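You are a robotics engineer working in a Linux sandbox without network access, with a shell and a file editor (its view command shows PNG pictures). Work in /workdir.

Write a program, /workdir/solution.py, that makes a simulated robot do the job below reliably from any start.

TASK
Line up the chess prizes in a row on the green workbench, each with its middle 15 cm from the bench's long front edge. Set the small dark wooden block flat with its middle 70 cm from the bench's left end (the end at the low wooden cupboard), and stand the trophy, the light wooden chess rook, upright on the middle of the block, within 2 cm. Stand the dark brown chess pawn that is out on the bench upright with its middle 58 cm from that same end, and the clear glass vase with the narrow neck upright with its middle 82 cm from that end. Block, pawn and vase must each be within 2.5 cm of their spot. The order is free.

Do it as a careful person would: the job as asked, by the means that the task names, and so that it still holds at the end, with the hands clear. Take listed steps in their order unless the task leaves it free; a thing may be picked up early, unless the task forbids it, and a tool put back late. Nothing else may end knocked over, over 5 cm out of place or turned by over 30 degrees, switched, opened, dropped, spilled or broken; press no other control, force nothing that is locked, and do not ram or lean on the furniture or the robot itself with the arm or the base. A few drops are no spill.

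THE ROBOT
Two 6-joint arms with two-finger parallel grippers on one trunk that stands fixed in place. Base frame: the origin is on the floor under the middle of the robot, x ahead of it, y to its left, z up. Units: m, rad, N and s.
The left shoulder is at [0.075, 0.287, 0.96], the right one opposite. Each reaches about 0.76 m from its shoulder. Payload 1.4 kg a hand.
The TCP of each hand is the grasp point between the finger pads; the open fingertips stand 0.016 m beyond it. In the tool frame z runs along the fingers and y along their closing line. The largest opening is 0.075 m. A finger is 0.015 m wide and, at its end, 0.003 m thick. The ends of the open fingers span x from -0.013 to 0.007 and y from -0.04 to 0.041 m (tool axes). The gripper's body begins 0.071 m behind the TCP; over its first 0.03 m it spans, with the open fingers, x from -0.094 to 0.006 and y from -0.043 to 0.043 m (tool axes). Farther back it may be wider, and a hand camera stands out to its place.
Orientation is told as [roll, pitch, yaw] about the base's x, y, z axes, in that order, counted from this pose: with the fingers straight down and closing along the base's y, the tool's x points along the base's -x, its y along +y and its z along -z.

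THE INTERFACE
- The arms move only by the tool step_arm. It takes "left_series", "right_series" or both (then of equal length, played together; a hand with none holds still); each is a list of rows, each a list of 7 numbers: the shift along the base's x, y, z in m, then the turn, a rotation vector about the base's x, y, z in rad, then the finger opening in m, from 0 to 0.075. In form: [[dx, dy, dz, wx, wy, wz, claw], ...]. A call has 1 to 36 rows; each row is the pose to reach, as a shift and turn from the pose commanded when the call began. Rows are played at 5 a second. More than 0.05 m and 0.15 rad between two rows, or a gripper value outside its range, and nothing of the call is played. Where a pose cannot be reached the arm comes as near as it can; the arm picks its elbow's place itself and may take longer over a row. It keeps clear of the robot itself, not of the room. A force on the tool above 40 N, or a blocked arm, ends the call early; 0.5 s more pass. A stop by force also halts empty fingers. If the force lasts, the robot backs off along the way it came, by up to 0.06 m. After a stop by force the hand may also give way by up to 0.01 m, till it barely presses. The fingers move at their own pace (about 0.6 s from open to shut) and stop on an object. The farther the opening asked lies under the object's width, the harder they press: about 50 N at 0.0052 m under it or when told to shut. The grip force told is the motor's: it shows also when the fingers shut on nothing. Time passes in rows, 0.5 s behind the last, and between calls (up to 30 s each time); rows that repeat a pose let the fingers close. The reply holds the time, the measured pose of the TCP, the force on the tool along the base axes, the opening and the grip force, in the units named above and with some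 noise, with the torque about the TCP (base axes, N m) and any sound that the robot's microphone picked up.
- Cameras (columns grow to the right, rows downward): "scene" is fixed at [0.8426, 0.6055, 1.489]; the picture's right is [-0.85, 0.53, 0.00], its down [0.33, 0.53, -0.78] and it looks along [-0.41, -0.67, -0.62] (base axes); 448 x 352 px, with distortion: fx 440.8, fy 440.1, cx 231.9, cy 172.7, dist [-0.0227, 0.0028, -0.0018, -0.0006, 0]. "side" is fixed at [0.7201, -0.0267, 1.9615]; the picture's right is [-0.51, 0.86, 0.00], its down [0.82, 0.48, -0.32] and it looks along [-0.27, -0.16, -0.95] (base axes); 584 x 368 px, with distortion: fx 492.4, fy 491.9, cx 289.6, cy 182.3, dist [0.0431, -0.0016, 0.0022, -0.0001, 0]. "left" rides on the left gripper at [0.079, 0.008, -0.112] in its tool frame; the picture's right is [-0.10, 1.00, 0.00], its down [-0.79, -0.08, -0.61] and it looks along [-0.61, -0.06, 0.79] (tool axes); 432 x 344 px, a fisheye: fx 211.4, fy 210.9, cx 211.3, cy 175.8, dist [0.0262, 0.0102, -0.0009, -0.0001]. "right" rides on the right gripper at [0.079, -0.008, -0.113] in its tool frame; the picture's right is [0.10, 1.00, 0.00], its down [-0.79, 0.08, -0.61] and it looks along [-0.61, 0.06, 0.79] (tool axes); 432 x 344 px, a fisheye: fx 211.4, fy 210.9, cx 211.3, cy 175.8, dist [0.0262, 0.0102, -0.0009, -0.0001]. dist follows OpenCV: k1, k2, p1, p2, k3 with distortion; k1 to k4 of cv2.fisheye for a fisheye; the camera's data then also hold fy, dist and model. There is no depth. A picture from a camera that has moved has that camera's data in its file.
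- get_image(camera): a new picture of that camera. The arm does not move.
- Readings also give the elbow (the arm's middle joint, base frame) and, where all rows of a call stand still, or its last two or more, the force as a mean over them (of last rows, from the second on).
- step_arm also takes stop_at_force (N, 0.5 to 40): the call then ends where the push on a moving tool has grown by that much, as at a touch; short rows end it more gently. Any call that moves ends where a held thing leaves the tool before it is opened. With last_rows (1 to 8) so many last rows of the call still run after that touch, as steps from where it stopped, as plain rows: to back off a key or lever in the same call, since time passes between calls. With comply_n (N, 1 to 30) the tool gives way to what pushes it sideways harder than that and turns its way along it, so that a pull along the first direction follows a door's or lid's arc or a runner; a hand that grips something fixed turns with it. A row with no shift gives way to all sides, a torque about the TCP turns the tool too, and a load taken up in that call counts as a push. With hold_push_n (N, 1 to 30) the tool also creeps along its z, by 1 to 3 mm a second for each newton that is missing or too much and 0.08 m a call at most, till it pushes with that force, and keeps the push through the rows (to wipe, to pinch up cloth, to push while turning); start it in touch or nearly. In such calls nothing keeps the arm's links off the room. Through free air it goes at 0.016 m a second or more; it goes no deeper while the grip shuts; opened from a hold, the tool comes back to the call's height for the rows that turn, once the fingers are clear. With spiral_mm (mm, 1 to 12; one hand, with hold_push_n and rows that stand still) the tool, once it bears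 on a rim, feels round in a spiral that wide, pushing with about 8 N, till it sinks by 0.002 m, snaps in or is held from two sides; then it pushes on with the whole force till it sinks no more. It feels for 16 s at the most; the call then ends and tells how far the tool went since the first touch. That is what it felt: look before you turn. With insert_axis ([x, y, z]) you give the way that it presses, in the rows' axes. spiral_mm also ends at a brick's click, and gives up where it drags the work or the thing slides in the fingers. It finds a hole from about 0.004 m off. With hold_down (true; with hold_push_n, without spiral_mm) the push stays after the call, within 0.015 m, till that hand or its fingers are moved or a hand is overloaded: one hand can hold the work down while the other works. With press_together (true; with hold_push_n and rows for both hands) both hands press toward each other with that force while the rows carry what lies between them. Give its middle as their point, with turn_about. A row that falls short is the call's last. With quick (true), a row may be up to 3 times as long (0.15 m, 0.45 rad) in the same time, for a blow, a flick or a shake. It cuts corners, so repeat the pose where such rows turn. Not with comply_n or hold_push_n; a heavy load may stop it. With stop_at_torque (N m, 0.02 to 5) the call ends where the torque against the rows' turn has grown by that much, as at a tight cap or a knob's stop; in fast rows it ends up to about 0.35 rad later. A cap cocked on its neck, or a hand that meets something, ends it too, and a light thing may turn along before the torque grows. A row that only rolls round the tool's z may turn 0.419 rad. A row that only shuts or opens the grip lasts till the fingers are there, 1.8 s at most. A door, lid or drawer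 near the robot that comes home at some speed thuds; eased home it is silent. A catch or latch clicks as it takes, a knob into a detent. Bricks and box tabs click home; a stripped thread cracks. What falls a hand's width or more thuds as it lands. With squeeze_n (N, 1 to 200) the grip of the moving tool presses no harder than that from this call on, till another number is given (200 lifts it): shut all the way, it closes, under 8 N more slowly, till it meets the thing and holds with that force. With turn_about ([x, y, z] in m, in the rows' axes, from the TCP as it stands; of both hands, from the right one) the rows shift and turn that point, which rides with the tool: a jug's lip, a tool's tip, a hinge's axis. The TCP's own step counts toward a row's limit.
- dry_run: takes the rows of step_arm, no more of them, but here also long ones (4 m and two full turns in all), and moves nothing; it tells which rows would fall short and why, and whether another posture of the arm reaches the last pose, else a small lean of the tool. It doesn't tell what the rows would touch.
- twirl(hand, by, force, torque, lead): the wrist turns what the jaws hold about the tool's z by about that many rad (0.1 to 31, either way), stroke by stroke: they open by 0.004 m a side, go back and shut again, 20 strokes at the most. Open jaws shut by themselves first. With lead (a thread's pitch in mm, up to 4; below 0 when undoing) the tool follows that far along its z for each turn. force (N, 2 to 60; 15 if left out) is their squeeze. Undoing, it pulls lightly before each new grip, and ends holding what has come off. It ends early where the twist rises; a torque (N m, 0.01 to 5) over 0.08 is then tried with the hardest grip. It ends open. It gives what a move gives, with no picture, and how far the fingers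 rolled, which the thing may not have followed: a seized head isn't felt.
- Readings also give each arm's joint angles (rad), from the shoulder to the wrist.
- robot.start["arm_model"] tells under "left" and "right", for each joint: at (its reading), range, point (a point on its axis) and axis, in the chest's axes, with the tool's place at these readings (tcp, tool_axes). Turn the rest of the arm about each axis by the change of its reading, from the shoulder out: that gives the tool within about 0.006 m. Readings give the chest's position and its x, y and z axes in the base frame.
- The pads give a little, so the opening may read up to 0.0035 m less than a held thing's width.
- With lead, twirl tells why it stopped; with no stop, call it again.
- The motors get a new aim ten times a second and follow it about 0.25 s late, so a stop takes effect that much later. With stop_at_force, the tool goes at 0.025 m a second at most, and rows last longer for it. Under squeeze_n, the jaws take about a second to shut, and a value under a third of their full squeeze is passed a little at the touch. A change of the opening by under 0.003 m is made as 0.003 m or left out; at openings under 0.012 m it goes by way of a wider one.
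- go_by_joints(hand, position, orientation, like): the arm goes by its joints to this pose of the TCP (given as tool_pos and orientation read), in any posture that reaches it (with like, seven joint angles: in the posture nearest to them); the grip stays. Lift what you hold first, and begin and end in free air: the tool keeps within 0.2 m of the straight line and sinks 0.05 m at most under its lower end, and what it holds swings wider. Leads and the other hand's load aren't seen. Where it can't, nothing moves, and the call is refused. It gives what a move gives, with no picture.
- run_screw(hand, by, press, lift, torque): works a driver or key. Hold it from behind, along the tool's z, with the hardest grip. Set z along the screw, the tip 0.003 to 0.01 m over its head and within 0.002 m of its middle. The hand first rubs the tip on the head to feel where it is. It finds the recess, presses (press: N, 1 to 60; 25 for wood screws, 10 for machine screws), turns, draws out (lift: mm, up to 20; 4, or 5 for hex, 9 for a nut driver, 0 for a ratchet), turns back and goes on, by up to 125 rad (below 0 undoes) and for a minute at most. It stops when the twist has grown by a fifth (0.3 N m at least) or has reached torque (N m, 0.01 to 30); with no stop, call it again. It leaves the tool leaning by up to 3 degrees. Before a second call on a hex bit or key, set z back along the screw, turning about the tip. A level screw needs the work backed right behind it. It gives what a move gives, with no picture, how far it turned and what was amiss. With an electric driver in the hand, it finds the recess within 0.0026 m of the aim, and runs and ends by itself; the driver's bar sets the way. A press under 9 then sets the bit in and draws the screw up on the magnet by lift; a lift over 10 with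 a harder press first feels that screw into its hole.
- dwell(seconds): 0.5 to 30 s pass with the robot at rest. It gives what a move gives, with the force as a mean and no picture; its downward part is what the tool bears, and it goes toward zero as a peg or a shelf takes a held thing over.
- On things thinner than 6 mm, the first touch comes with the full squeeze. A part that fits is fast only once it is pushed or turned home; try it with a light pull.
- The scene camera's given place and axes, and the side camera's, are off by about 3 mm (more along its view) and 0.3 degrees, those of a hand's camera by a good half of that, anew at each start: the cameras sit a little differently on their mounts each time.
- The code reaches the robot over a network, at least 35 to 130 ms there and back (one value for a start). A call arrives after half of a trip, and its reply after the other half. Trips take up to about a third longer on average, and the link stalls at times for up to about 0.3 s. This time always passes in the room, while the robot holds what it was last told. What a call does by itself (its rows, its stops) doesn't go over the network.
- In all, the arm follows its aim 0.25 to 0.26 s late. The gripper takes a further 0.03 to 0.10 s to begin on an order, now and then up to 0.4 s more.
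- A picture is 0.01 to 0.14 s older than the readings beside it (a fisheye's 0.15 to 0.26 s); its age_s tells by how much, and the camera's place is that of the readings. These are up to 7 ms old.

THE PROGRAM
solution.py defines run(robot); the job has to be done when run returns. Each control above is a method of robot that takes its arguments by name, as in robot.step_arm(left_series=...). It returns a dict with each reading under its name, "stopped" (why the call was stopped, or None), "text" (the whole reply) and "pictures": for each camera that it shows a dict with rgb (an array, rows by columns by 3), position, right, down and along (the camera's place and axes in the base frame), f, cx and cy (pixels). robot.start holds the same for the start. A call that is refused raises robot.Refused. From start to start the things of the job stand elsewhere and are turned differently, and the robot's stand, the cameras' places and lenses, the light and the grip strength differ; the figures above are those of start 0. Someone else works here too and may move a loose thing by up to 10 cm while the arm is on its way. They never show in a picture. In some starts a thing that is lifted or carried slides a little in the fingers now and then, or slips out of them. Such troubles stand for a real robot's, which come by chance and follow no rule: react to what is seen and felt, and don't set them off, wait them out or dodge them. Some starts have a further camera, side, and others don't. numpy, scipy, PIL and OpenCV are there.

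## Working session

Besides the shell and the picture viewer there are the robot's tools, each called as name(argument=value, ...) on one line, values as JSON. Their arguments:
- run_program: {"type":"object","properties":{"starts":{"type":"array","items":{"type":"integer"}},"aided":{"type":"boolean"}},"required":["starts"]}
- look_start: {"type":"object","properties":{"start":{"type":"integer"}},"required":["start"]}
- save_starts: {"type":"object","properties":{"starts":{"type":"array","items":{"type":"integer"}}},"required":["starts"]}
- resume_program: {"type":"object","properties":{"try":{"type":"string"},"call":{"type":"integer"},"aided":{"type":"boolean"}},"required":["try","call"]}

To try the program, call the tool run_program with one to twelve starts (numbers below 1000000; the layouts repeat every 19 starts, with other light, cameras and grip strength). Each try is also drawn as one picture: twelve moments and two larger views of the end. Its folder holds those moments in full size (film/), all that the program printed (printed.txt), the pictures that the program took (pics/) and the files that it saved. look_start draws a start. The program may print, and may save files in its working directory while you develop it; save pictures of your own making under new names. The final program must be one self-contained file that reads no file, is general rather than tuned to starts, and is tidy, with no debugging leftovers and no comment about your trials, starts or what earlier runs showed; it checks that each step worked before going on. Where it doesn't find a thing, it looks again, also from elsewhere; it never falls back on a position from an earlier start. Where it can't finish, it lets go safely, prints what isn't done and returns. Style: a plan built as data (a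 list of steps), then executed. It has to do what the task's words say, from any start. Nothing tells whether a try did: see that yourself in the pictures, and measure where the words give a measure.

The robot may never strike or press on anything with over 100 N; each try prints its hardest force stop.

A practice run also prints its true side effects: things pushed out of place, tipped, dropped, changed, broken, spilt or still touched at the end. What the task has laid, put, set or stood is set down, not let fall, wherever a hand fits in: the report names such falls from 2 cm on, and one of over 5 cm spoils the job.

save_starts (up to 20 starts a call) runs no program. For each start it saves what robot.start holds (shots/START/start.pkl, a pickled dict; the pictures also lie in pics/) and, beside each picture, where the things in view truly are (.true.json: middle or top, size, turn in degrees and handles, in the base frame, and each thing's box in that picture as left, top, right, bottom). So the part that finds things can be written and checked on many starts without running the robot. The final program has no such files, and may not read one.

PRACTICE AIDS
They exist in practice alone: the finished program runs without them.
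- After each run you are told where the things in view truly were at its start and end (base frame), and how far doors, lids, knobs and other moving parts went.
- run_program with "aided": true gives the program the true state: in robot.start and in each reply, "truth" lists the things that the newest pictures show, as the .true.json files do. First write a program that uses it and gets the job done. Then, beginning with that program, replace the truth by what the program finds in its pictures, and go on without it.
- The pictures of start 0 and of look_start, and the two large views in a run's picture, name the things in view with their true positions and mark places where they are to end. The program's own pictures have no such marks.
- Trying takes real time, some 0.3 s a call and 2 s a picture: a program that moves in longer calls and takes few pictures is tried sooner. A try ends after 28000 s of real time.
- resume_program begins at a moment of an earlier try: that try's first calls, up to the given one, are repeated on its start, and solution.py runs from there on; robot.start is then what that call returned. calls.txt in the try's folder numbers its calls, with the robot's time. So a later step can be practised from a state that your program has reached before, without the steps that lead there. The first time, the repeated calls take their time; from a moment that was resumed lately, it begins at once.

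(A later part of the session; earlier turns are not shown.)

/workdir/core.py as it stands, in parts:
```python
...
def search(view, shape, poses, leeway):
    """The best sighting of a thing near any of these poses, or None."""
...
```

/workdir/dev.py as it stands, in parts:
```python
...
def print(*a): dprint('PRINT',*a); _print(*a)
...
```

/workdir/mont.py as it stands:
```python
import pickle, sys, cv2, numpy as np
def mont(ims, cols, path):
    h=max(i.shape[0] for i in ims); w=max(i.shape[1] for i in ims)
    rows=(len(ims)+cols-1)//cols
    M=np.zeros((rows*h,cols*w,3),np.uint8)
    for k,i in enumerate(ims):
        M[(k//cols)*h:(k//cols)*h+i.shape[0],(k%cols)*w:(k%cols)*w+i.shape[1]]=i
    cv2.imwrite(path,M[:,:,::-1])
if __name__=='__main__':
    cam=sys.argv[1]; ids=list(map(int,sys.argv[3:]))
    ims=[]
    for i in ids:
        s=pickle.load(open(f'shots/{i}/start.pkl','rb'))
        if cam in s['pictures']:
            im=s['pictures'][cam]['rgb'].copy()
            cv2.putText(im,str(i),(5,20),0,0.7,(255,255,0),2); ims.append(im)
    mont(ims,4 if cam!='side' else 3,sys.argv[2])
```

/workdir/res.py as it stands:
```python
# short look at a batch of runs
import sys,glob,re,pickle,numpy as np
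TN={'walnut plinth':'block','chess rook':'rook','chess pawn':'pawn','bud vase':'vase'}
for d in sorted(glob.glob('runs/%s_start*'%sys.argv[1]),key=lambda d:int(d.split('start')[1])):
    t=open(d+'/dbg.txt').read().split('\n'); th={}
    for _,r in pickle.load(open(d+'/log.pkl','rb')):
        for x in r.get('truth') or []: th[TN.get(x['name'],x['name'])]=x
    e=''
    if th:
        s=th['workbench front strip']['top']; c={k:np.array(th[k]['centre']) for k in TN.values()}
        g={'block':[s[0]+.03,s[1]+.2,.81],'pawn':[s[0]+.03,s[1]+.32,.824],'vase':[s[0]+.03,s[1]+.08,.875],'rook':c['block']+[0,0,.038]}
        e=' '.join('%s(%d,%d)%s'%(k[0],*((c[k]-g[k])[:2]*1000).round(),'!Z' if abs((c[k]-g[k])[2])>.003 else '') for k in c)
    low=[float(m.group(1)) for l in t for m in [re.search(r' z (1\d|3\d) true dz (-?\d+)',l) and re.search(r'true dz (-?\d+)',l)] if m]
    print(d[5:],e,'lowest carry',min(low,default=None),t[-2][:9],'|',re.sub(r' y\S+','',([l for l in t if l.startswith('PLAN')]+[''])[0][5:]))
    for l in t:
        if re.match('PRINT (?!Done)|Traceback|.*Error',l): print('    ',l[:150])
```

run_program(starts=[12,19,20,21,22,23,24,25,26,27,28,29], aided=true)

```text
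start 12: the program ran to its end; ended at 237 s after 204 calls; force stops 0; side effects: none; picture: runs/010_start12/film.png
truly, at the start (base frame, m): walnut plinth middle [0.373, -0.313, 0.81], turned 84.0 degrees; workbench front strip top [0.475, -0.25, 0.8], turned -90.0 degrees; chess rook middle [0.402, -0.169, 0.828], turned 89.0 degrees; walnut plinth top top [0.373, -0.313, 0.819], turned 72.0 degrees; chess pawn middle [0.422, 0.28, 0.824], turned -41.0 degrees; bud vase middle [0.518, -0.235, 0.875], turned 81.0 degrees; big cardboard offcut middle [0.695, 0.069, 0.802], turned -88.0 degrees
truly, at the end (base frame, m): walnut plinth middle [0.503, -0.054, 0.81], turned 105.0 degrees; workbench front strip top [0.475, -0.25, 0.8], turned -90.0 degrees; chess rook middle [0.502, -0.054, 0.848], turned 106.0 degrees; walnut plinth top top [0.503, -0.054, 0.819], turned 93.0 degrees; chess pawn middle [0.502, 0.065, 0.824], turned -72.0 degrees; bud vase middle [0.506, -0.171, 0.875], turned 80.0 degrees
truly, parts that move: right turn button turns from 0 (shut) to 90 (open) degrees: -0 at the start, -0 to -0 on the way, -0 at the end; left turn button turns from 0 (shut) to 90 (open) degrees: 0 at the start, 0 to 0 on the way, 0 at the end
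Done: block, rook, pawn and vase stand in their places.

start 19: the program ran to its end; ended at 220 s after 184 calls; force stops 0; side effects: none; picture: runs/010_start19/film.png
truly, at the start (base frame, m): walnut plinth middle [0.441, -0.279, 0.81], turned 34.0 degrees; workbench front strip top [0.475, -0.2, 0.8], turned -90.0 degrees; chess rook middle [0.375, -0.046, 0.828], turned 9.0 degrees; walnut plinth top top [0.441, -0.279, 0.819], turned 22.0 degrees; chess pawn middle [0.459, 0.188, 0.824], turned -120.0 degrees; bud vase middle [0.548, -0.302, 0.875], turned 177.0 degrees; big cardboard offcut middle [0.695, 0.119, 0.802], turned -88.0 degrees
truly, at the end (base frame, m): walnut plinth middle [0.504, -0.003, 0.81], turned 60.0 degrees; workbench front strip top [0.475, -0.2, 0.8], turned -90.0 degrees; chess rook middle [0.507, -0.002, 0.848], turned -6.0 degrees; walnut plinth top top [0.504, -0.003, 0.819], turned 48.0 degrees; chess pawn middle [0.5, 0.119, 0.824], turned -120.0 degrees; bud vase middle [0.505, -0.121, 0.875], turned -168.0 degrees
truly, parts that move: right turn button turns from 0 (shut) to 90 (open) degrees: -0 at the start, -0 to -0 on the way, -0 at the end; blue motor shaft turns from 0 (shut) to 360 (open) degrees: 0 at the start, 0 to 0 on the way, 0 at the end; left turn button turns from 0 (shut) to 90 (open) degrees: 0 at the start, 0 to 0 on the way, 0 at the end
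Done: block, rook, pawn and vase stand in their places.

start 20: the program ran to its end; ended at 242 s after 201 calls; force stops 0; side effects: none; picture: runs/010_start20/film.png
truly, at the start (base frame, m): walnut plinth middle [0.474, -0.184, 0.81], turned 129.0 degrees; workbench front strip top [0.475, -0.15, 0.8], turned -90.0 degrees; chess rook middle [0.39, -0.037, 0.828], turned -155.0 degrees; walnut plinth top top [0.474, -0.184, 0.819], turned 117.0 degrees; chess pawn middle [0.431, 0.179, 0.824], turned -106.0 degrees; bud vase middle [0.563, -0.297, 0.875], turned 61.0 degrees
truly, at the end (base frame, m): walnut plinth middle [0.499, 0.049, 0.81], turned 165.0 degrees; workbench front strip top [0.475, -0.15, 0.8], turned -90.0 degrees; chess rook middle [0.501, 0.048, 0.848], turned -139.0 degrees; walnut plinth top top [0.499, 0.049, 0.819], turned 153.0 degrees; chess pawn middle [0.502, 0.165, 0.824], turned -78.0 degrees; bud vase middle [0.502, -0.075, 0.875], turned 91.0 degrees
truly, parts that move: blue motor shaft turns from 0 (shut) to 360 (open) degrees: 0 at the start, 0 to 0 on the way, 0 at the end; right turn button turns from 0 (shut) to 90 (open) degrees: -0 at the start, -0 to -0 on the way, -0 at the end; left turn button turns from 0 (shut) to 90 (open) degrees: 0 at the start, 0 to 0 on the way, 0 at the end
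Looking and planning anew: the pawn is not where it was
Done: block, rook, pawn and vase stand in their places.

start 21: the program ran to its end; ended at 228 s after 195 calls; force stops 0; side effects: none; picture: runs/010_start21/film.png
truly, at the start (base frame, m): walnut plinth middle [0.376, -0.201, 0.81], turned 9.0 degrees; workbench front strip top [0.425, -0.15, 0.8], turned -90.0 degrees; chess rook middle [0.385, -0.008, 0.828], turned 10.0 degrees; walnut plinth top top [0.376, -0.201, 0.819], turned -3.0 degrees; chess pawn middle [0.468, 0.259, 0.824], turned -60.0 degrees; bud vase middle [0.509, -0.225, 0.875], turned 129.0 degrees; big cardboard offcut middle [0.645, 0.169, 0.802], turned -88.0 degrees
truly, at the end (base frame, m): walnut plinth middle [0.451, 0.046, 0.81], turned 60.0 degrees; workbench front strip top [0.425, -0.15, 0.8], turned -90.0 degrees; chess rook middle [0.447, 0.048, 0.848], turned 69.0 degrees; walnut plinth top top [0.451, 0.046, 0.819], turned 48.0 degrees; chess pawn middle [0.449, 0.169, 0.824], turned -75.0 degrees; bud vase middle [0.452, -0.072, 0.875], turned 144.0 degrees; super glue tube middle [0.649, -0.448, 0.805], turned 118.0 degrees; big cardboard offcut middle [0.645, 0.169, 0.802], turned -88.0 degrees
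truly, parts that move: right turn button turns from 0 (shut) to 90 (open) degrees: -0 at the start, -0 to -0 on the way, -0 at the end; blue motor shaft turns from 0 (shut) to 360 (open) degrees: 0 at the start, 0 to 0 on the way, 0 at the end; left turn button turns from 0 (shut) to 90 (open) degrees: 0 at the start, 0 to 0 on the way, 0 at the end
Done: block, rook, pawn and vase stand in their places.

start 22: the program ran to its end; ended at 228 s after 197 calls; force stops 0; side effects: none; picture: runs/010_start22/film.png
truly, at the start (base frame, m): walnut plinth middle [0.428, -0.248, 0.81], turned 129.0 degrees; workbench front strip top [0.475, -0.2, 0.8], turned -90.0 degrees; chess rook middle [0.383, -0.041, 0.828], turned -71.0 degrees; walnut plinth top top [0.428, -0.248, 0.819], turned 117.0 degrees; chess pawn middle [0.439, 0.152, 0.824], turned 81.0 degrees; bud vase middle [0.565, -0.243, 0.875], turned -120.0 degrees
truly, at the end (base frame, m): walnut plinth middle [0.501, -0.002, 0.81], turned -135.0 degrees; workbench front strip top [0.475, -0.2, 0.8], turned -90.0 degrees; chess rook middle [0.501, -0.002, 0.848], turned -86.0 degrees; walnut plinth top top [0.501, -0.002, 0.819], turned -147.0 degrees; chess pawn middle [0.502, 0.117, 0.824], turned 81.0 degrees; bud vase middle [0.501, -0.12, 0.875], turned -105.0 degrees
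truly, parts that move: blue motor shaft turns from 0 (shut) to 360 (open) degrees: 0 at the start, 0 to 0 on the way, 0 at the end; right turn button turns from 0 (shut) to 90 (open) degrees: -0 at the start, -0 to -0 on the way, -0 at the end; left turn button turns from 0 (shut) to 90 (open) degrees: 0 at the start, 0 to 0 on the way, 0 at the end
Looking and planning anew: the block is not where it was
Done: block, rook, pawn and vase stand in their places.

start 23: the program ran to its end; ended at 227 s after 192 calls; force stops 0; side effects: none; picture: runs/010_start23/film.png
truly, at the start (base frame, m): walnut plinth middle [0.519, -0.052, 0.81], turned 18.0 degrees; workbench front strip top [0.525, -0.15, 0.8], turned -90.0 degrees; chess rook middle [0.443, -0.05, 0.828], turned 33.0 degrees; walnut plinth top top [0.519, -0.052, 0.819], turned 6.0 degrees; chess pawn middle [0.55, 0.298, 0.824], turned 134.0 degrees; bud vase middle [0.497, -0.319, 0.875], turned 123.0 degrees
truly, at the end (base frame, m): walnut plinth middle [0.551, 0.048, 0.81], turned 16.0 degrees; workbench front strip top [0.525, -0.15, 0.8], turned -90.0 degrees; chess rook middle [0.554, 0.048, 0.848], turned 48.0 degrees; walnut plinth top top [0.551, 0.048, 0.819], turned 4.0 degrees; chess pawn middle [0.553, 0.166, 0.824], turned 119.0 degrees; bud vase middle [0.558, -0.068, 0.875], turned 154.0 degrees
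truly, parts that move: right turn button turns from 0 (shut) to 90 (open) degrees: -0 at the start, -0 to -0 on the way, -0 at the end; left turn button turns from 0 (shut) to 90 (open) degrees: 0 at the start, 0 to 0 on the way, 0 at the end
Done: block, rook, pawn and vase stand in their places.

start 24: the program ran to its end; ended at 281 s after 249 calls; force stops 0; side effects: none; picture: runs/010_start24/film.png
truly, at the start (base frame, m): walnut plinth middle [0.469, -0.23, 0.81], turned -13.0 degrees; workbench front strip top [0.525, -0.15, 0.8], turned -90.0 degrees; chess rook middle [0.481, -0.032, 0.828], turned -165.0 degrees; walnut plinth top top [0.469, -0.23, 0.819], turned -25.0 degrees; chess pawn middle [0.508, 0.383, 0.824], turned -68.0 degrees; bud vase middle [0.524, -0.137, 0.875], turned -39.0 degrees
truly, at the end (base frame, m): walnut plinth middle [0.558, 0.048, 0.81], turned 15.0 degrees; workbench front strip top [0.525, -0.15, 0.8], turned -90.0 degrees; chess rook middle [0.563, 0.048, 0.848], turned -165.0 degrees; walnut plinth top top [0.558, 0.048, 0.819], turned 3.0 degrees; chess pawn middle [0.551, 0.167, 0.824], turned -98.0 degrees; bud vase middle [0.557, -0.071, 0.875], turned -23.0 degrees
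truly, parts that move: left turn button turns from 0 (shut) to 90 (open) degrees: 0 at the start, 0 to 0 on the way, 0 at the end; right turn button turns from 0 (shut) to 90 (open) degrees: -0 at the start, -0 to -0 on the way, -0 at the end; left outlet switch turns from -12 (shut) to 12 (open) degrees: -12 at the start, -12 to -12 on the way, -12 at the end
Looking and planning anew: the vase slid in the fingers
Done: block, rook, pawn and vase stand in their places.

start 25: the program ran to its end; ended at 242 s after 204 calls; force stops 0; side effects: none; picture: runs/010_start25/film.png
truly, at the start (base frame, m): walnut plinth middle [0.449, -0.26, 0.81], turned 147.0 degrees; workbench front strip top [0.475, -0.15, 0.8], turned -90.0 degrees; chess rook middle [0.364, 0.042, 0.828], turned -75.0 degrees; walnut plinth top top [0.449, -0.26, 0.819], turned 135.0 degrees; chess pawn middle [0.438, 0.206, 0.824], turned 60.0 degrees; bud vase middle [0.545, -0.271, 0.875], turned -67.0 degrees
truly, at the end (base frame, m): walnut plinth middle [0.504, 0.045, 0.81], turned -134.0 degrees; workbench front strip top [0.475, -0.15, 0.8], turned -90.0 degrees; chess rook middle [0.505, 0.042, 0.848], turned -60.0 degrees; walnut plinth top top [0.504, 0.045, 0.819], turned -146.0 degrees; chess pawn middle [0.504, 0.167, 0.824], turned 60.0 degrees; bud vase middle [0.507, -0.067, 0.875], turned -41.0 degrees
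truly, parts that move: blue motor shaft turns from 0 (shut) to 360 (open) degrees: 0 at the start, 0 to 0 on the way, 0 at the end; right turn button turns from 0 (shut) to 90 (open) degrees: -0 at the start, -0 to -0 on the way, -0 at the end; left turn button turns from 0 (shut) to 90 (open) degrees: 0 at the start, 0 to 0 on the way, 0 at the end
Looking and planning anew: the block is not where it was
Done: block, rook, pawn and vase stand in their places.

start 26: the program ran to its end; ended at 255 s after 211 calls; force stops 0; side effects: none; picture: runs/010_start26/film.png
truly, at the start (base frame, m): walnut plinth middle [0.537, -0.264, 0.81], turned 164.0 degrees; workbench front strip top [0.575, -0.2, 0.8], turned -90.0 degrees; chess rook middle [0.599, -0.095, 0.828], turned -127.0 degrees; walnut plinth top top [0.537, -0.264, 0.819], turned 152.0 degrees; chess pawn middle [0.466, 0.294, 0.824], turned 65.0 degrees; bud vase middle [0.662, -0.295, 0.875], turned -83.0 degrees
truly, at the end (base frame, m): walnut plinth middle [0.601, -0.003, 0.81], turned -172.0 degrees; workbench front strip top [0.575, -0.2, 0.8], turned -90.0 degrees; chess rook middle [0.602, -0.002, 0.848], turned -130.0 degrees; walnut plinth top top [0.601, -0.003, 0.819], turned 176.0 degrees; chess pawn middle [0.606, 0.114, 0.824], turned 50.0 degrees; bud vase middle [0.604, -0.122, 0.875], turned -67.0 degrees
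truly, parts that move: right turn button turns from 0 (shut) to 90 (open) degrees: -0 at the start, -0 to -0 on the way, -0 at the end; left turn button turns from 0 (shut) to 90 (open) degrees: 0 at the start, 0 to 0 on the way, 0 at the end
Looking and planning anew: the rook is not where it was
Done: block, rook, pawn and vase stand in their places.

start 27: the program ran to its end; ended at 244 s after 209 calls; force stops 0; side effects: none; picture: runs/010_start27/film.png
truly, at the start (base frame, m): walnut plinth middle [0.496, -0.172, 0.81], turned -53.0 degrees; workbench front strip top [0.475, -0.2, 0.8], turned -90.0 degrees; chess rook middle [0.417, 0.031, 0.828], turned -38.0 degrees; walnut plinth top top [0.496, -0.172, 0.819], turned -65.0 degrees; chess pawn middle [0.378, 0.274, 0.824], turned -25.0 degrees; bud vase middle [0.551, -0.311, 0.875], turned -22.0 degrees; big cardboard offcut middle [0.695, 0.119, 0.802], turned -88.0 degrees
truly, at the end (base frame, m): walnut plinth middle [0.503, -0.001, 0.81], turned 0.0 degrees; workbench front strip top [0.475, -0.2, 0.8], turned -90.0 degrees; chess rook middle [0.506, -0.001, 0.848], turned -38.0 degrees; walnut plinth top top [0.503, -0.001, 0.819], turned -12.0 degrees; chess pawn middle [0.502, 0.116, 0.824], turned -56.0 degrees; bud vase middle [0.5, -0.123, 0.875], turned -6.0 degrees
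truly, parts that move: right turn button turns from 0 (shut) to 90 (open) degrees: -0 at the start, -0 to -0 on the way, -0 at the end; left turn button turns from 0 (shut) to 90 (open) degrees: 0 at the start, 0 to 0 on the way, 0 at the end; blue motor shaft turns from 0 (shut) to 360 (open) degrees: 0 at the start, 0 to 0 on the way, 0 at the end
Looking and planning anew: the block is not where it was
Done: block, rook, pawn and vase stand in their places.

start 28: the program ran to its end; ended at 209 s after 187 calls; force stops 0; side effects: none; picture: runs/010_start28/film.png
truly, at the start (base frame, m): walnut plinth middle [0.42, -0.248, 0.81], turned 128.0 degrees; workbench front strip top [0.425, -0.2, 0.8], turned -90.0 degrees; chess rook middle [0.458, -0.117, 0.828], turned -104.0 degrees; walnut plinth top top [0.42, -0.248, 0.819], turned 116.0 degrees; chess pawn middle [0.394, 0.265, 0.824], turned 164.0 degrees; bud vase middle [0.484, -0.394, 0.875], turned 108.0 degrees; big cardboard offcut middle [0.645, 0.119, 0.802], turned -88.0 degrees; black cross connector middle [0.678, -0.362, 0.81], turned -74.0 degrees
truly, at the end (base frame, m): walnut plinth middle [0.452, 0.002, 0.81], turned 120.0 degrees; workbench front strip top [0.425, -0.2, 0.8], turned -90.0 degrees; chess rook middle [0.452, 0.004, 0.848], turned -104.0 degrees; walnut plinth top top [0.452, 0.002, 0.819], turned 108.0 degrees; chess pawn middle [0.455, 0.116, 0.824], turned 134.0 degrees; bud vase middle [0.456, -0.121, 0.875], turned 153.0 degrees; motor lead middle [0.628, 0.572, 0.811]; super glue tube middle [0.649, -0.498, 0.805], turned 118.0 degrees
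truly, parts that move: right turn button turns from 0 (shut) to 90 (open) degrees: -0 at the start, -0 to -0 on the way, -0 at the end; left turn button turns from 0 (shut) to 90 (open) degrees: 0 at the start, 0 to 0 on the way, 0 at the end; blue motor shaft turns from 0 (shut) to 360 (open) degrees: 0 at the start, 0 to 0 on the way, 0 at the end
Done: block, rook, pawn and vase stand in their places.

start 29: the program ran to its end; ended at 224 s after 187 calls; force stops 0; side effects: none; picture: runs/010_start29/film.png
truly, at the start (base frame, m): walnut plinth middle [0.385, -0.249, 0.81], turned 41.0 degrees; workbench front strip top [0.475, -0.2, 0.8], turned -90.0 degrees; chess rook middle [0.413, -0.024, 0.828], turned -77.0 degrees; walnut plinth top top [0.385, -0.249, 0.819], turned 29.0 degrees; chess pawn middle [0.496, 0.324, 0.824], turned 177.0 degrees; bud vase middle [0.571, -0.148, 0.875], turned -129.0 degrees; big cardboard offcut middle [0.695, 0.119, 0.802], turned -88.0 degrees
truly, at the end (base frame, m): walnut plinth middle [0.501, 0.0, 0.81], turned 45.0 degrees; workbench front strip top [0.475, -0.2, 0.8], turned -90.0 degrees; chess rook middle [0.501, 0.0, 0.848], turned -92.0 degrees; walnut plinth top top [0.501, 0.0, 0.819], turned 33.0 degrees; chess pawn middle [0.503, 0.12, 0.824], turned 162.0 degrees; bud vase middle [0.506, -0.117, 0.875], turned -130.0 degrees
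truly, parts that move: left outlet switch turns from -12 (shut) to 12 (open) degrees: -12 at the start, -12 to -12 on the way, -12 at the end; left turn button turns from 0 (shut) to 90 (open) degrees: 0 at the start, 0 to 0 on the way, 0 at the end; right turn button turns from 0 (shut) to 90 (open) degrees: -0 at the start, -0 to -0 on the way, -0 at the end; blue motor shaft turns from 0 (shut) to 360 (open) degrees: 0 at the start, 0 to 0 on the way, 0 at the end
Done: block, rook, pawn and vase stand in their places.
```

```bash
cd /workdir && python res.py 010; grep -n -A22 -- '-- grasp vase' runs/010_start24/dbg.txt | cut -c1-190 | head -60
```

```text
010_start12 b(-2,-4) r(-1,0) p(-3,-5) v(1,-1) lowest carry 9.0 cpu 19.15 | block r L25 c7.7 | rook r L25 c1.9 | pawn l L25 c1.1 | vase r L20 c0.6
010_start19 b(-1,-3) r(3,1) p(-5,-1) v(0,-1) lowest carry 10.0 cpu 17.86 | block r L40 c2.9 | rook r L30 c2.3 | pawn l L20 c0.4 | vase r L25 c1.0
010_start20 b(-6,-1) r(2,-1) p(-3,-5) v(-3,-5) lowest carry 8.0 cpu 21.79 | block r L40 c2.5 | rook l L30 c2.2 | pawn l L20 c0.4 | vase r L30 c1.4
     PRINT Looking and planning anew: the pawn is not where it was
010_start21 b(-4,-4) r(-4,2) p(-6,-1) v(-3,-2) lowest carry 10.0 cpu 19.69 | block r L25 c2.0 | rook l L15 c1.7 | pawn l L10 c0.3 | vase r L20 c0.6
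010_start22 b(-4,-2) r(0,0) p(-3,-3) v(-4,0) lowest carry 8.0 cpu 23.25 | block r L30 c1.9 | rook r L30 c2.3 | pawn l L20 c0.4 | vase r L30 c1.1
     PRINT Looking and planning anew: the block is not where it was
010_start23 b(-4,-2) r(3,0) p(-2,-4) v(3,2) lowest carry 5.0 cpu 17.48 | block r L35 c5.0 | rook l L40 c2.6 | pawn l L25 c1.0 | vase r L40 c2.0
010_start24 b(3,-2) r(5,0) p(-4,-3) v(2,-1) lowest carry 8.0 cpu 24.90 | pawn l L25 c1.2 | vase r L35 c1.4 | block r L40 c10.5 | rook l L40 c2.6
     PRINT Looking and planning anew: the vase slid in the fingers
010_start25 b(-1,-5) r(1,-3) p(-1,-3) v(2,3) lowest carry 4.0 cpu 24.03 | block r L35 c2.6 | rook l L35 c2.5 | pawn l L20 c0.4 | vase r L30 c1.3
     PRINT Looking and planning anew: the block is not where it was
010_start26 b(-4,-3) r(1,1) p(1,-6) v(-1,-2) lowest carry 8.0 cpu 19.55 | block r L50 c5.3 | rook r L50 c4.0 | pawn l L40 c1.9 | vase r L50 c3.4
     PRINT Looking and planning anew: the rook is not where it was
010_start27 b(-2,-1) r(3,0) p(-3,-4) v(-5,-3) lowest carry 9.0 cpu 20.92 | pawn l L15 c0.7 | block r L25 c1.6 | rook l L30 c2.0 | vase r L25 c1.0
     PRINT Looking and planning anew: the block is not where it was
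010_start28 b(-3,2) r(0,2) p(0,-4) v(1,-1) lowest carry 7.0 cpu 18.26 | block r L25 c1.7 | rook r L25 c1.8 | pawn l L10 c0.5 | vase r L20 c1.0
010_start29 b(-4,0) r(0,0) p(-2,0) v(1,3) lowest carry 6.0 cpu 21.06 | pawn l L15 c0.8 | block r L30 c3.3 | rook r L30 c2.1 | vase r L35 c1.2
38:-- grasp vase t 89.3
39-75 held vH:0.56 vH:0.42 vH:0.49 vH:0.25 vH:0.35 r:0.99 w 21.7 change (array([-1.,  0.,  1.]), array([ 1.,  1., -0.])) z -0 true dz 0 dxy [-0. -2.] tilt 1
40--- carry vase t 92.3
41-78 held vH:0.57 vH:0.38 vH:0.52 vH:0.17 vH:0.42 r:1.00 w 21.7 change (array([  4.,   4., -10.]), array([ 1., -1.,  0.])) z 11 true dz 11 dxy [-1. -2.] tilt 0
42--- set_down vase t 98.0
43--- withdraw vase t 107.3
44-92 look right v:0.54 r:1.00 | r[ 4 -2  0] v[ 3 -1  0] | bench [ 2. -8.] [0.1 0.1 0.2 1.2 2.2 0.7]
45-94 look right v:0.59 b:0.74 r:1.00 p:0.96 | b[3 0 0] p[ 4 -4  0] r[ 4 -2  0] v[ 3 -2  0] | bench [ 2. -8.] [0.1 0.1 0.2 1.1 2.1 0.7]
46-PRINT Looking and planning anew: the vase slid in the fingers
47-PLAN vase r L40 y15>30 c1.4 | block r L40 y-13>15 c10.6 | rook l L40 y-30>-30 c2.5
48-96 look scene v:0.79 b:0.78 | b[3 0 0] v[ 3 -2  0] | bench [ 2. -8.] 
49--- approach vase t 116.9
50-98 look right v:0.59 r:1.00 | r[ 4 -2  0] v[ 3 -2  0] | bench [ 2. -8.] [0.1 0.  0.3 1.2 2.1 0.8]
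51-100 look right v:0.65 r:1.00 | r[ 4 -2  0] v[ 2 -2  0] | bench [ 2. -8.] [0.1 0.  0.2 1.2 2.1 0.8]
52-102 look right v:0.66 r:1.00 | r[ 4 -2  0] v[ 2 -2  0] | bench [ 2. -8.] [0.2 0.1 0.3 1.1 2.2 0.8]
53-104 look right v:0.65 r:0.99 | r[ 4 -2  0] v[ 2 -2  0] | bench [ 2. -8.] [0.2 0.  0.4 1.1 2.2 0.9]
54-106 look right v:0.62 r:0.99 | r[ 4 -2  0] v[ 2 -2  0] | bench [ 2. -8.] [0.2 0.  0.4 1.1 2.2 0.9]
55-110 look right v:0.57 r:0.99 | r[ 4 -2  0] v[ 2 -2  0] | bench [ 2. -8.] [0.2 0.  0.4 1.1 2.2 0.8]
56:-- grasp vase t 129.5
57-112 held vH:0.70 vH:0.45 vH:0.48 vH:0.25 vH:0.24 r:0.99 w 21.7 change (array([-0., -0.,  2.]), array([ 0.,  0., -0.])) z -0 true dz 0 dxy [ 1. -2.] tilt 1
58--- carry vase t 132.7
59-115 held vH:0.61 vH:0.45 vH:0.47 vH:0.26 vH:0.28 r:1.00 w 21.7 change (array([-1., -0.,  0.]), array([ 0.,  0., -0.])) z 12 true dz 10 dxy [ 1. -2.] tilt 1
60-117 held vH:0.69 vH:0.64 vH:0.46 vH:0.31 vH:0.37 r:1.00 w 21.7 change (array([-1.,  0.,  2.]), array([0., 0., 0.])) z 10 true dz 9 dxy [ 2. -2.] tilt 1
61-119 held vH:0.79 vH:0.77 vH:0.67 r:1.00 w 21.7 change (array([-1.,  0.,  1.]), array([0., 1., 0.])) z 11 true dz 10 dxy [ 2. -3.] tilt 1
62--- set_down vase t 139.4
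63--- withdraw vase t 146.7
64-129 look right v:0.77 r:0.94 | r[ 5 -1  0] v[ 4 -3  0] | bench [ 3. -7.] [0.2 0.2 0.4 1.  2.2 0.8]
65-131 look right v:0.82 r:1.00 p:0.99 | p[ 6 -3  0] r[ 5 -1  0] v[ 3 -4  0] | bench [ 4. -7.] [0.2 0.2 0.4 1.  2.1 0.8]
66-133 look scene b:0.79 v:0.89 | b[4 1 0] v[ 3 -3  0] | bench [ 3. -7.] 
67--- approach block t 155.0
68-135 look right b:1.00 | b[4 1 0] | bench [ 3. -7.] [0.3 0.3 0.3 1.  2.2 0.9]
69-137 look right b:1.00 | b[4 1 0] | bench [ 3. -7.] [0.3 0.3 0.2 1.1 2.2 0.9]
70-139 look right b:1.00 | b[4 1 0] | bench [ 3. -7.] [0.3 0.2 0.3 1.1 2.3 0.9]
71-141 look right b:0.91 | b[4 1 0] | bench [ 3. -7.] [0.3 0.3 0.3 1.  2.3 0.9]
72-143 look right b:0.56 | b[4 1 0] | bench [ 3. -7.] [0.3 0.3 0.3 1.  2.3 0.9]
73-146 look right b:0.56 | b[4 1 0] | bench [ 3. -7.] [0.3 0.3 0.3 1.  2.3 0.9]
74--- grasp block t 166.3
75-148 held bH:0.64 bH:0.63 bH:0.58 bH:0.60 bH:0.37 w 49.3 change (array([-0., -2.,  0.]), array([0., 0., 0.])) z -0 true dz 0 dxy [4. 3.] tilt 0
76--- carry block t 168.8
77-150 held bH:0.65 bH:0.62 bH:0.57 bH:0.61 bH:0.44 w 49.3 change (array([ 0., -0., -0.]), array([0., 0., 0.])) z 12 true dz 11 dxy [4. 3.] tilt 0
78-153 held bH:0.72 bH:0.64 bH:0.64 bH:0.63 bH:0.50 w 49.3 change (array([ 0., -0., -1.]), array([ 1.,  1., -0.])) z 43 true dz 43 dxy [4. 4.] tilt 0
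```

```bash
cd /workdir && sed -n 78,95p runs/010_start24/dbg.txt | cut -c1-190; echo; grep -h "held" runs/010_*/dbg.txt | python -c "
import sys,re
import numpy as np
for l in sys.stdin:
    m=re.search(r'held (\w).*change (None|\(array\(\[(.*?)\]\), array\(\[(.*?)\]\)\)) z (\S+) true dz (\S+)',l)
    if not m: print('?',l[:100]); continue
    if m.group(2)=='None' or np.linalg.norm(eval('['+m.group(3)+']'))>4 or np.linalg.norm(eval('['+m.group(4)+']'))>6: print(l.strip()[:200])
"; OMP_NUM_THREADS=1 python ov.py runs/010_start24 vase 75 78 112 115
```

```text
153 held bH:0.72 bH:0.64 bH:0.64 bH:0.63 bH:0.50 w 49.3 change (array([ 0., -0., -1.]), array([ 1.,  1., -0.])) z 43 true dz 43 dxy [4. 4.] tilt 0
155 held bH:0.73 bH:0.64 bH:0.66 bH:0.58 bH:0.50 w 49.3 change (array([ 0., -0., -0.]), array([ 0.,  0., -0.])) z 73 true dz 73 dxy [4. 3.] tilt 1
157 held bH:0.67 bH:0.64 bH:0.81 bH:0.60 bH:0.49 w 49.3 change (array([ 3., -0.,  1.]), array([-1., -7.,  0.])) z 73 true dz 73 dxy [3. 2.] tilt 1
159 held bH:0.57 bH:0.51 bH:0.65 bH:0.47 bH:0.56 r:1.00 w 49.3 change (array([ 0., -0., -0.]), array([-0., -0.,  0.])) z 71 true dz 71 dxy [5. 1.] tilt 1
161 held bH:0.56 bH:0.26 bH:0.45 bH:0.35 bH:0.31 r:0.95 w 49.3 change (array([ 0., -0.,  0.]), array([ 0., -1., -0.])) z 72 true dz 71 dxy [5. 0.] tilt 1
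163 held bH:0.67 bH:0.55 bH:0.45 bH:0.39 bH:0.27 r:0.96 w 49.3 change (array([ 0., -0., -1.]), array([-0.,  1., -0.])) z 73 true dz 72 dxy [ 4. -0.] tilt 1
165 held bH:0.91 r:0.88 w 49.3 change (array([ 0.,  0., -1.]), array([-0.,  1.,  0.])) z 75 true dz 73 dxy [ 4. -1.] tilt 1
167 held bH:0.86 r:0.94 w 49.3 change (array([ 0., -0., -1.]), array([-0.,  1., -0.])) z 74 true dz 72 dxy [ 6. -2.] tilt 1
169 held bH:0.90 p:0.99 w 49.3 change (array([ 0., -0., -1.]), array([-0.,  1., -0.])) z 73 true dz 72 dxy [ 5. -2.] tilt 1
171 held bH:0.95 r:0.82 w 49.3 change (array([ 0., -0., -1.]), array([-0.,  1., -0.])) z 42 true dz 41 dxy [ 5. -2.] tilt 1
176 held bH:0.88 r:0.63 w 49.3 change (array([ 0.,  0., -1.]), array([-0.,  1., -0.])) z 10 true dz 8 dxy [ 4. -2.] tilt 1
-- set_down block t 196.6
-- withdraw block t 205.7
188 look right r:0.70 b:0.91 | b[ 4 -1  0] r[ 5 -1  0] | bench [ 3. -7.] [0.3 0.5 0.5 1.  2.2 1. ]
190 look right r:0.96 b:1.00 | b[ 4 -1  0] r[ 5 -1  0] | bench [ 3. -7.] [0.3 0.5 0.5 1.  2.2 1. ]
192 look scene v:0.76 | v[ 2 -3  0] | bench [ 3. -7.] 
-- approach rook t 76.3
194 look left r:0.75 b:1.00 p:0.90 | b[ 4 -1  0] p[ 6 -2  0] r[ 5 -1  0] | bench [ 3. -8.] [-0.1 -0.2  0.5 -0.4 -1.6  0.4]

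176 held vH:0.65 vH:0.54 vH:0.63 vH:0.24 vH:0.41 r:0.82 b:0.93 w 21.4 change (array([ 3.,  0., -5.]), array([ 0., -0., -0.])) z 12 true dz 11 dxy [-2. -2.] tilt 1
165 held vH:0.79 vH:0.51 vH:0.53 r:0.79 b:0.91 p:0.93 w 20.1 change (array([ 1.,  2., -6.]), array([ 0., -0., -0.])) z 12 true dz 14 dxy [-2.  0.] tilt 1
161 held vH:0.76 vH:0.55 vH:0.53 b:0.65 w 21.0 change (array([-2., -0.,  4.]), array([0., 1., 0.])) z 12 true dz 11 dxy [-1.  4.] tilt 1
78 held vH:0.57 vH:0.38 vH:0.52 vH:0.17 vH:0.42 r:1.00 w 21.7 change (array([  4.,   4., -10.]), array([ 1., -1.,  0.])) z 11 true dz 11 dxy [-1. -2.] tilt 0
157 held bH:0.67 bH:0.64 bH:0.81 bH:0.60 bH:0.49 w 49.3 change (array([ 3., -0.,  1.]), array([-1., -7.,  0.])) z 73 true dz 73 dxy [3. 2.] tilt 1
177 held vH:0.53 vH:0.49 vH:0.35 vH:0.10 vH:0.18 r:0.85 b:0.94 w 20.7 change (array([-2., -0.,  4.]), array([ 0.,  1., -0.])) z 15 true dz 11 dxy [-2.  1.] tilt 3
36 held bH:0.27 bH:0.51 bH:0.28 bH:0.31 bH:0.22 w 49.3 change (array([-2.,  1., -4.]), array([ 3.,  8., -0.])) z 13 true dz 10 dxy [2. 5.] tilt 1
98 held bH:0.65 bH:0.62 bH:0.85 w 49.4 change (array([ 2., -1.,  2.]), array([-2., -7.,  0.])) z 14 true dz 12 dxy [-0. -5.] tilt 2
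181 held vH:0.65 vH:0.44 vH:0.58 vH:0.20 vH:0.41 r:0.80 b:0.94 p:1.00 w 20.7 change (array([ 5.,  1., -8.]), array([ 1., -1., -0.])) z 16 true dz 15 dxy [-4. -5.] tilt 0
78 held rH:0.81 rH:0.67 rH:0.90 b:0.97 w 22.4 change (array([ 3.,  2., -3.]), array([ 1., -1., -0.])) z 15 true dz 11 dxy [-1. -3.] tilt 6
```

View /workdir/v/p.png

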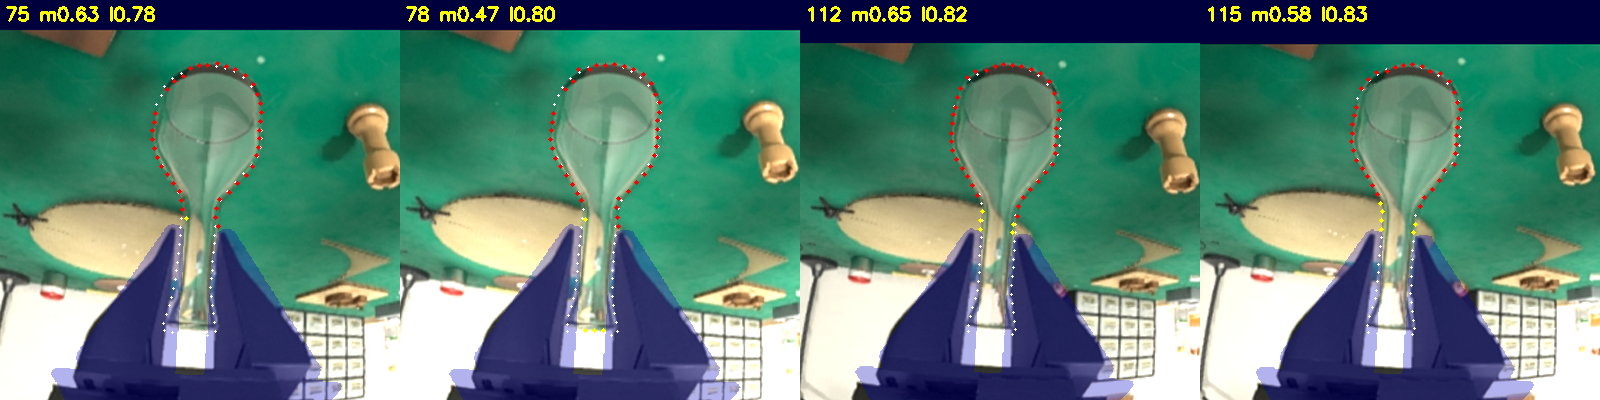

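```bash
cd /workdir && grep -n -B3 -A3 -E "slid|slipped" runs/00[789]_*/dbg.txt | grep -E "held|PRINT" | cut -c6-210; cat runs/010_start24/calls.txt | sed -n 20,26p | cut -c1-300
```

```text
007_start1/dbg.txt:35:PRINT Looking and planning anew: the block slid in the fingers
20 36.0 s get_image
21 37.5 s step_arm
22 37.5 s get_image
23 39.0 s step_arm
24 39.1 s get_image
25 40.5 s step_arm
26 40.6 s get_image
```

```bash
cd /workdir && sed -n 24,36p runs/007_start1/dbg.txt | cut -c1-200; grep -n -E "held" runs/009_start12/dbg.txt | cut -c1-200 | head -30; grep -n PRINT runs/009_start12/dbg.txt | cut -c1-200; grep -h "held" runs/00[89]_*/dbg.txt | python -c "
import sys,re
import numpy as np
for l in sys.stdin:
    m=re.search(r'held (\w).*change (None|\(array\(\[(.*?)\]\), array\(\[(.*?)\]\)\)) z (\S+) true dz (\S+)',l)
    if not m: continue
    if m.group(2)=='None' or abs(float(m.group(5))-float(m.group(6)))>5: print(l.strip()[:200])
" | head -30
```

```text
39 look right b:0.89 | b[2 2 0] | bench [ -2. -12.] skew [ 1.8  2.9 -0.8]
-- grasp block t 64.4
41 held bH:0.97 w 49.4 change (array([-1.,  1.,  0.]), array([-1.,  1.,  0.])) z 0 true dz 0 dxy [ 3. -0.] tilt 0
-- carry block t 67.0
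43 held bH:0.98 w 49.4 change (array([-0., -0.,  0.]), array([-1.,  0., -0.])) z 14 true dz 11 dxy [ 2. -1.] tilt 1
45 held bH:0.98 w 49.4 change (array([-0., -0.,  0.]), array([-1., -0., -0.])) z 13 true dz 10 dxy [1. 3.] tilt 2
47 held bH:0.96 w 49.0 change (array([ -2.,  -2., -11.]), array([-2.,  0.,  1.])) z 14 true dz 0 dxy [3. 6.] tilt 0
-- set_down block t 73.9
-- withdraw block t 79.2
56 look right b:0.98 | b[2 2 0] | bench [ -2. -12.] skew [ 1.8  3.  -0.8]
58 look right b:0.97 | b[3 2 0] | bench [ -3. -12.] skew [ 1.7  3.1 -0.8]
PRINT Looking and planning anew: the block slid in the fingers
PLAN block r L35 y36>60 c2.4 | rook l L30 y-45>-30 c5.5 | pawn l L20 y-15>-15 c0.4 | vase r L30 y-0>30 c1.3
95:172 held bH:0.93 w 49.3 change (array([ 0.,  2., -0.]), array([-0.,  1.,  0.])) z 0 true dz 0 dxy [9. 0.] tilt 0
97:174 held bH:0.69 bH:0.68 bH:0.67 bH:0.63 bH:0.55 w 49.3 change (array([-0.,  0.,  0.]), array([-1., -0.,  0.])) z 11 true dz 10 dxy [ 8. -0.] tilt 1
98:176 held bH:0.71 bH:0.68 bH:0.68 bH:0.61 bH:0.56 w 49.3 change (array([-0.,  0.,  0.]), array([-0., -0.,  0.])) z 41 true dz 41 dxy [8. 1.] tilt 1
103:PRINT Looking and planning anew: the right arm stopped in row 5 (right hand): the held thing left the tool; the commanded pose is now the measured one
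113:200 held bH:0.79 bH:0.66 bH:0.66 w 49.6 change (array([ 1.,  2., -0.]), array([0., 1., 0.])) z 0 true dz 0 dxy [7. 0.] tilt 0
115:202 held bH:0.98 w 49.6 change (array([-0.,  0., -0.]), array([0., 1., 0.])) z 10 true dz 10 dxy [8. 1.] tilt 0
116:204 held bH:0.99 w 49.6 change (array([-0.,  0., -0.]), array([0., 1., 0.])) z 41 true dz 40 dxy [8. 1.] tilt 0
117:206 held bH:0.97 w 49.3 change (array([-0.,  0., -1.]), array([-1., -1.,  0.])) z 71 true dz 68 dxy [8. 1.] tilt 3
118:208 held bH:1.00 w 49.3 change (array([-0.,  0., -1.]), array([-1., -1.,  0.])) z 74 true dz 71 dxy [8. 3.] tilt 4
119:210 held bH:1.00 w 49.3 change (array([-0.,  0., -1.]), array([-1., -1.,  0.])) z 74 true dz 71 dxy [8. 3.] tilt 4
120:212 held bH:0.94 r:0.89 w 49.3 change (array([-0.,  0., -1.]), array([-0., -1., -0.])) z 71 true dz 68 dxy [7. 3.] tilt 4
121:214 held bH:0.52 bH:0.36 bH:0.41 bH:0.21 bH:0.36 r:0.99 w 49.3 change (array([-0.,  0., -1.]), array([ 0., -0., -0.])) z 73 true dz 69 dxy [7. 3.] tilt 5
122:216 held bH:0.50 bH:0.42 bH:0.44 bH:0.42 bH:0.42 r:0.99 w 49.3 change (array([-0.,  0., -1.]), array([-0., -0.,  0.])) z 73 true dz 69 dxy [7. 3.] tilt 4
123:218 held bH:0.77 bH:0.66 bH:0.77 r:0.97 w 49.3 change (array([-0.,  0., -1.]), array([ 0., -1., -0.])) z 73 true dz 69 dxy [7. 1.] tilt 4
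124:220 held bH:0.96 r:1.00 w 49.6 change (array([-1., -0., -2.]), array([ 0., -2., -0.])) z 72 true dz 64 dxy [6. 1.] tilt 7
125:222 held bH:0.79 bH:0.63 bH:0.98 w 49.3 change (array([ 3.,  2., -7.]), array([ 4., -9., -0.])) z 73 true dz 59 dxy [7. 1.] tilt 14
126:226 held bH:0.96 v:0.51 w 49.3 change (array([-0., -0.,  1.]), array([ 0., -1.,  0.])) z 71 true dz 67 dxy [ 8. -0.] tilt 3
127:228 held bH:0.94 w 49.3 change (array([-0., -0.,  1.]), array([ 0., -0., -0.])) z 70 true dz 66 dxy [8. 1.] tilt 3
128:230 held bH:0.98 w 49.3 change (array([-0., -0.,  0.]), array([ 0., -1.,  0.])) z 43 true dz 39 dxy [8. 2.] tilt 3
129:232 held bH:0.98 w 49.3 change (array([-0., -0.,  0.]), array([ 0., -1.,  0.])) z 8 true dz 4 dxy [8. 2.] tilt 3
143:259 held rH:0.83 rH:0.83 rH:0.88 b:0.95 w 23.1 change (array([1., 1., 1.]), array([-1., -0.,  0.])) z 0 true dz 0 dxy [ 7. -0.] tilt 3
145:261 held rH:0.83 rH:0.79 rH:0.82 b:0.97 w 23.1 change (array([ 0., -0., -0.]), array([-1., -0.,  0.])) z 13 true dz 12 dxy [9. 2.] tilt 2
146:263 held rH:0.83 rH:0.79 rH:0.81 b:0.95 w 23.1 change (array([ 0., -0., -0.]), array([-1., -0.,  0.])) z 12 true dz 12 dxy [9. 3.] tilt 2
147:265 held rH:0.86 b:0.93 w 23.1 change (array([ 0., -0., -0.]), array([-1., -0.,  0.])) z 13 true dz 12 dxy [9. 3.] tilt 2
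148:267 held rH:0.92 b:0.74 w 23.1 change (array([-0.,  0., -2.]), array([-0., -0., -0.])) z 12 true dz 9 dxy [9. 2.] tilt 1
149:269 held rH:0.78 b:0.76 w 23.1 change (array([-0.,  1., -2.]), array([-0., -0., -0.])) z 32 true dz 29 dxy [9. 2.] tilt 1
150:271 held rH:0.57 rH:0.53 rH:0.51 rH:0.35 rH:0.35 b:0.97 w 23.1 change (array([-0.,  1., -2.]), array([-0., -0.,  0.])) z 34 true dz 31 dxy [9. 2.] tilt 1
151:273 held rH:0.49 rH:0.45 rH:0.44 b:0.95 w 23.1 change (array([-0.,  1., -2.]), array([-0., -0.,  0.])) z 34 true dz 31 dxy [10.  2.] tilt 2
179:320 held pH:0.72 pH:0.65 pH:0.67 pH:0.51 pH:0.65 b:0.61 w 15.3 change (array([ 0., -1.,  1.]), array([-0., -0.,  0.])) z 1 true dz 0 dxy [5. 0.] tilt 1
181:322 held pH:0.72 pH:0.65 pH:0.66 pH:0.53 pH:0.55 b:0.64 w 15.3 change (array([-0.,  0.,  0.]), array([-0., -0., -0.])) z 10 true dz 8 dxy [ 4. -0.] tilt 1
20:PRINT Looking and planning anew: the block is not where it was
30:PRINT Looking and planning anew: the block is not to be seen between the fingers
45:PRINT Looking and planning anew: the left arm stopped in row 1 (left hand): the force on the tool passed its limit at 42 N (the readings are from after the stop); the commanded pose is now the meas
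60:PRINT Looking and planning anew: the left arm stopped in row 1 (left hand): the force on the tool passed its limit at 40 N (the readings are from after the stop); the commanded pose is now the meas
72:PRINT Looking and planning anew: the left hand does not get to its place
75:PRINT Looking and planning anew: the block is not where it was
85:PRINT Looking and planning anew: the block is not where it was
103:PRINT Looking and planning anew: the right arm stopped in row 5 (right hand): the held thing left the tool; the commanded pose is now the measured one
168:PRINT Looking and planning anew: the fingers did not close on the pawn as they should
213:PRINT Done: block, rook, pawn and vase stand in their places.
157 held vH:0.37 vH:0.43 vH:0.30 vH:0.18 vH:0.17 b:0.82 w 22.2 change (array([1., 0., 1.]), array([1., 0., 0.])) z 11 true dz 5 dxy [-4. -3.] tilt 3
159 held vH:0.48 vH:0.48 vH:0.34 vH:0.24 vH:0.18 b:0.82 w 22.2 change (array([0., 0., 2.]), array([1., 1., 0.])) z 10 true dz 3 dxy [-4. -4.] tilt 3
161 held vH:0.59 vH:0.53 vH:0.37 vH:0.32 vH:0.25 r:0.43 b:0.95 w 22.2 change (array([0., 1., 2.]), array([1., 1., 0.])) z 10 true dz 4 dxy [-3. -4.] tilt 3
36 held bH:0.12 bH:0.20 bH:0.16 bH:0.21 bH:0.11 w 49.5 change None z 9 true dz 9 dxy [ 5. -1.] tilt 0
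38 held bH:0.20 bH:0.12 bH:0.15 bH:0.09 bH:0.15 w 49.5 change None z 9 true dz 11 dxy [ 5. -1.] tilt 0
40 held bH:0.12 bH:0.11 bH:0.19 bH:0.15 bH:0.12 w 49.5 change None z 10 true dz 12 dxy [ 6. -1.] tilt 0
42 held bH:0.12 bH:0.14 bH:0.17 bH:0.15 bH:0.06 w 49.5 change None z 9 true dz 12 dxy [ 6. -2.] tilt 0
220 held bH:0.96 r:1.00 w 49.6 change (array([-1., -0., -2.]), array([ 0., -2., -0.])) z 72 true dz 64 dxy [6. 1.] tilt 7
222 held bH:0.79 bH:0.63 bH:0.98 w 49.3 change (array([ 3.,  2., -7.]), array([ 4., -9., -0.])) z 73 true dz 59 dxy [7. 1.] tilt 14
171 held vH:0.38 vH:0.33 vH:0.37 vH:0.11 vH:0.15 w 21.3 change (array([-0.,  0., -0.]), array([-0., -0., -0.])) z 11 true dz 4 dxy [-4. -1.] tilt 1
175 held vH:0.45 vH:0.30 vH:0.28 vH:0.10 vH:0.18 r:0.56 b:0.93 w 21.3 change (array([-1.,  0., -0.]), array([ 0.,  0., -0.])) z 12 true dz 6 dxy [-3. -0.] tilt 1
177 held vH:0.56 vH:0.30 vH:0.38 vH:0.14 vH:0.13 r:0.44 b:0.91 w 21.3 change (array([-0.,  0., -1.]), array([-0., -0., -0.])) z 12 true dz 6 dxy [-4. -1.] tilt 1
179 held vH:0.65 vH:0.59 vH:0.43 vH:0.24 vH:0.15 r:0.34 b:0.93 w 21.3 change (array([-0.,  1., -0.]), array([0., 0., 0.])) z 12 true dz 6 dxy [-4. -1.] tilt 1
```

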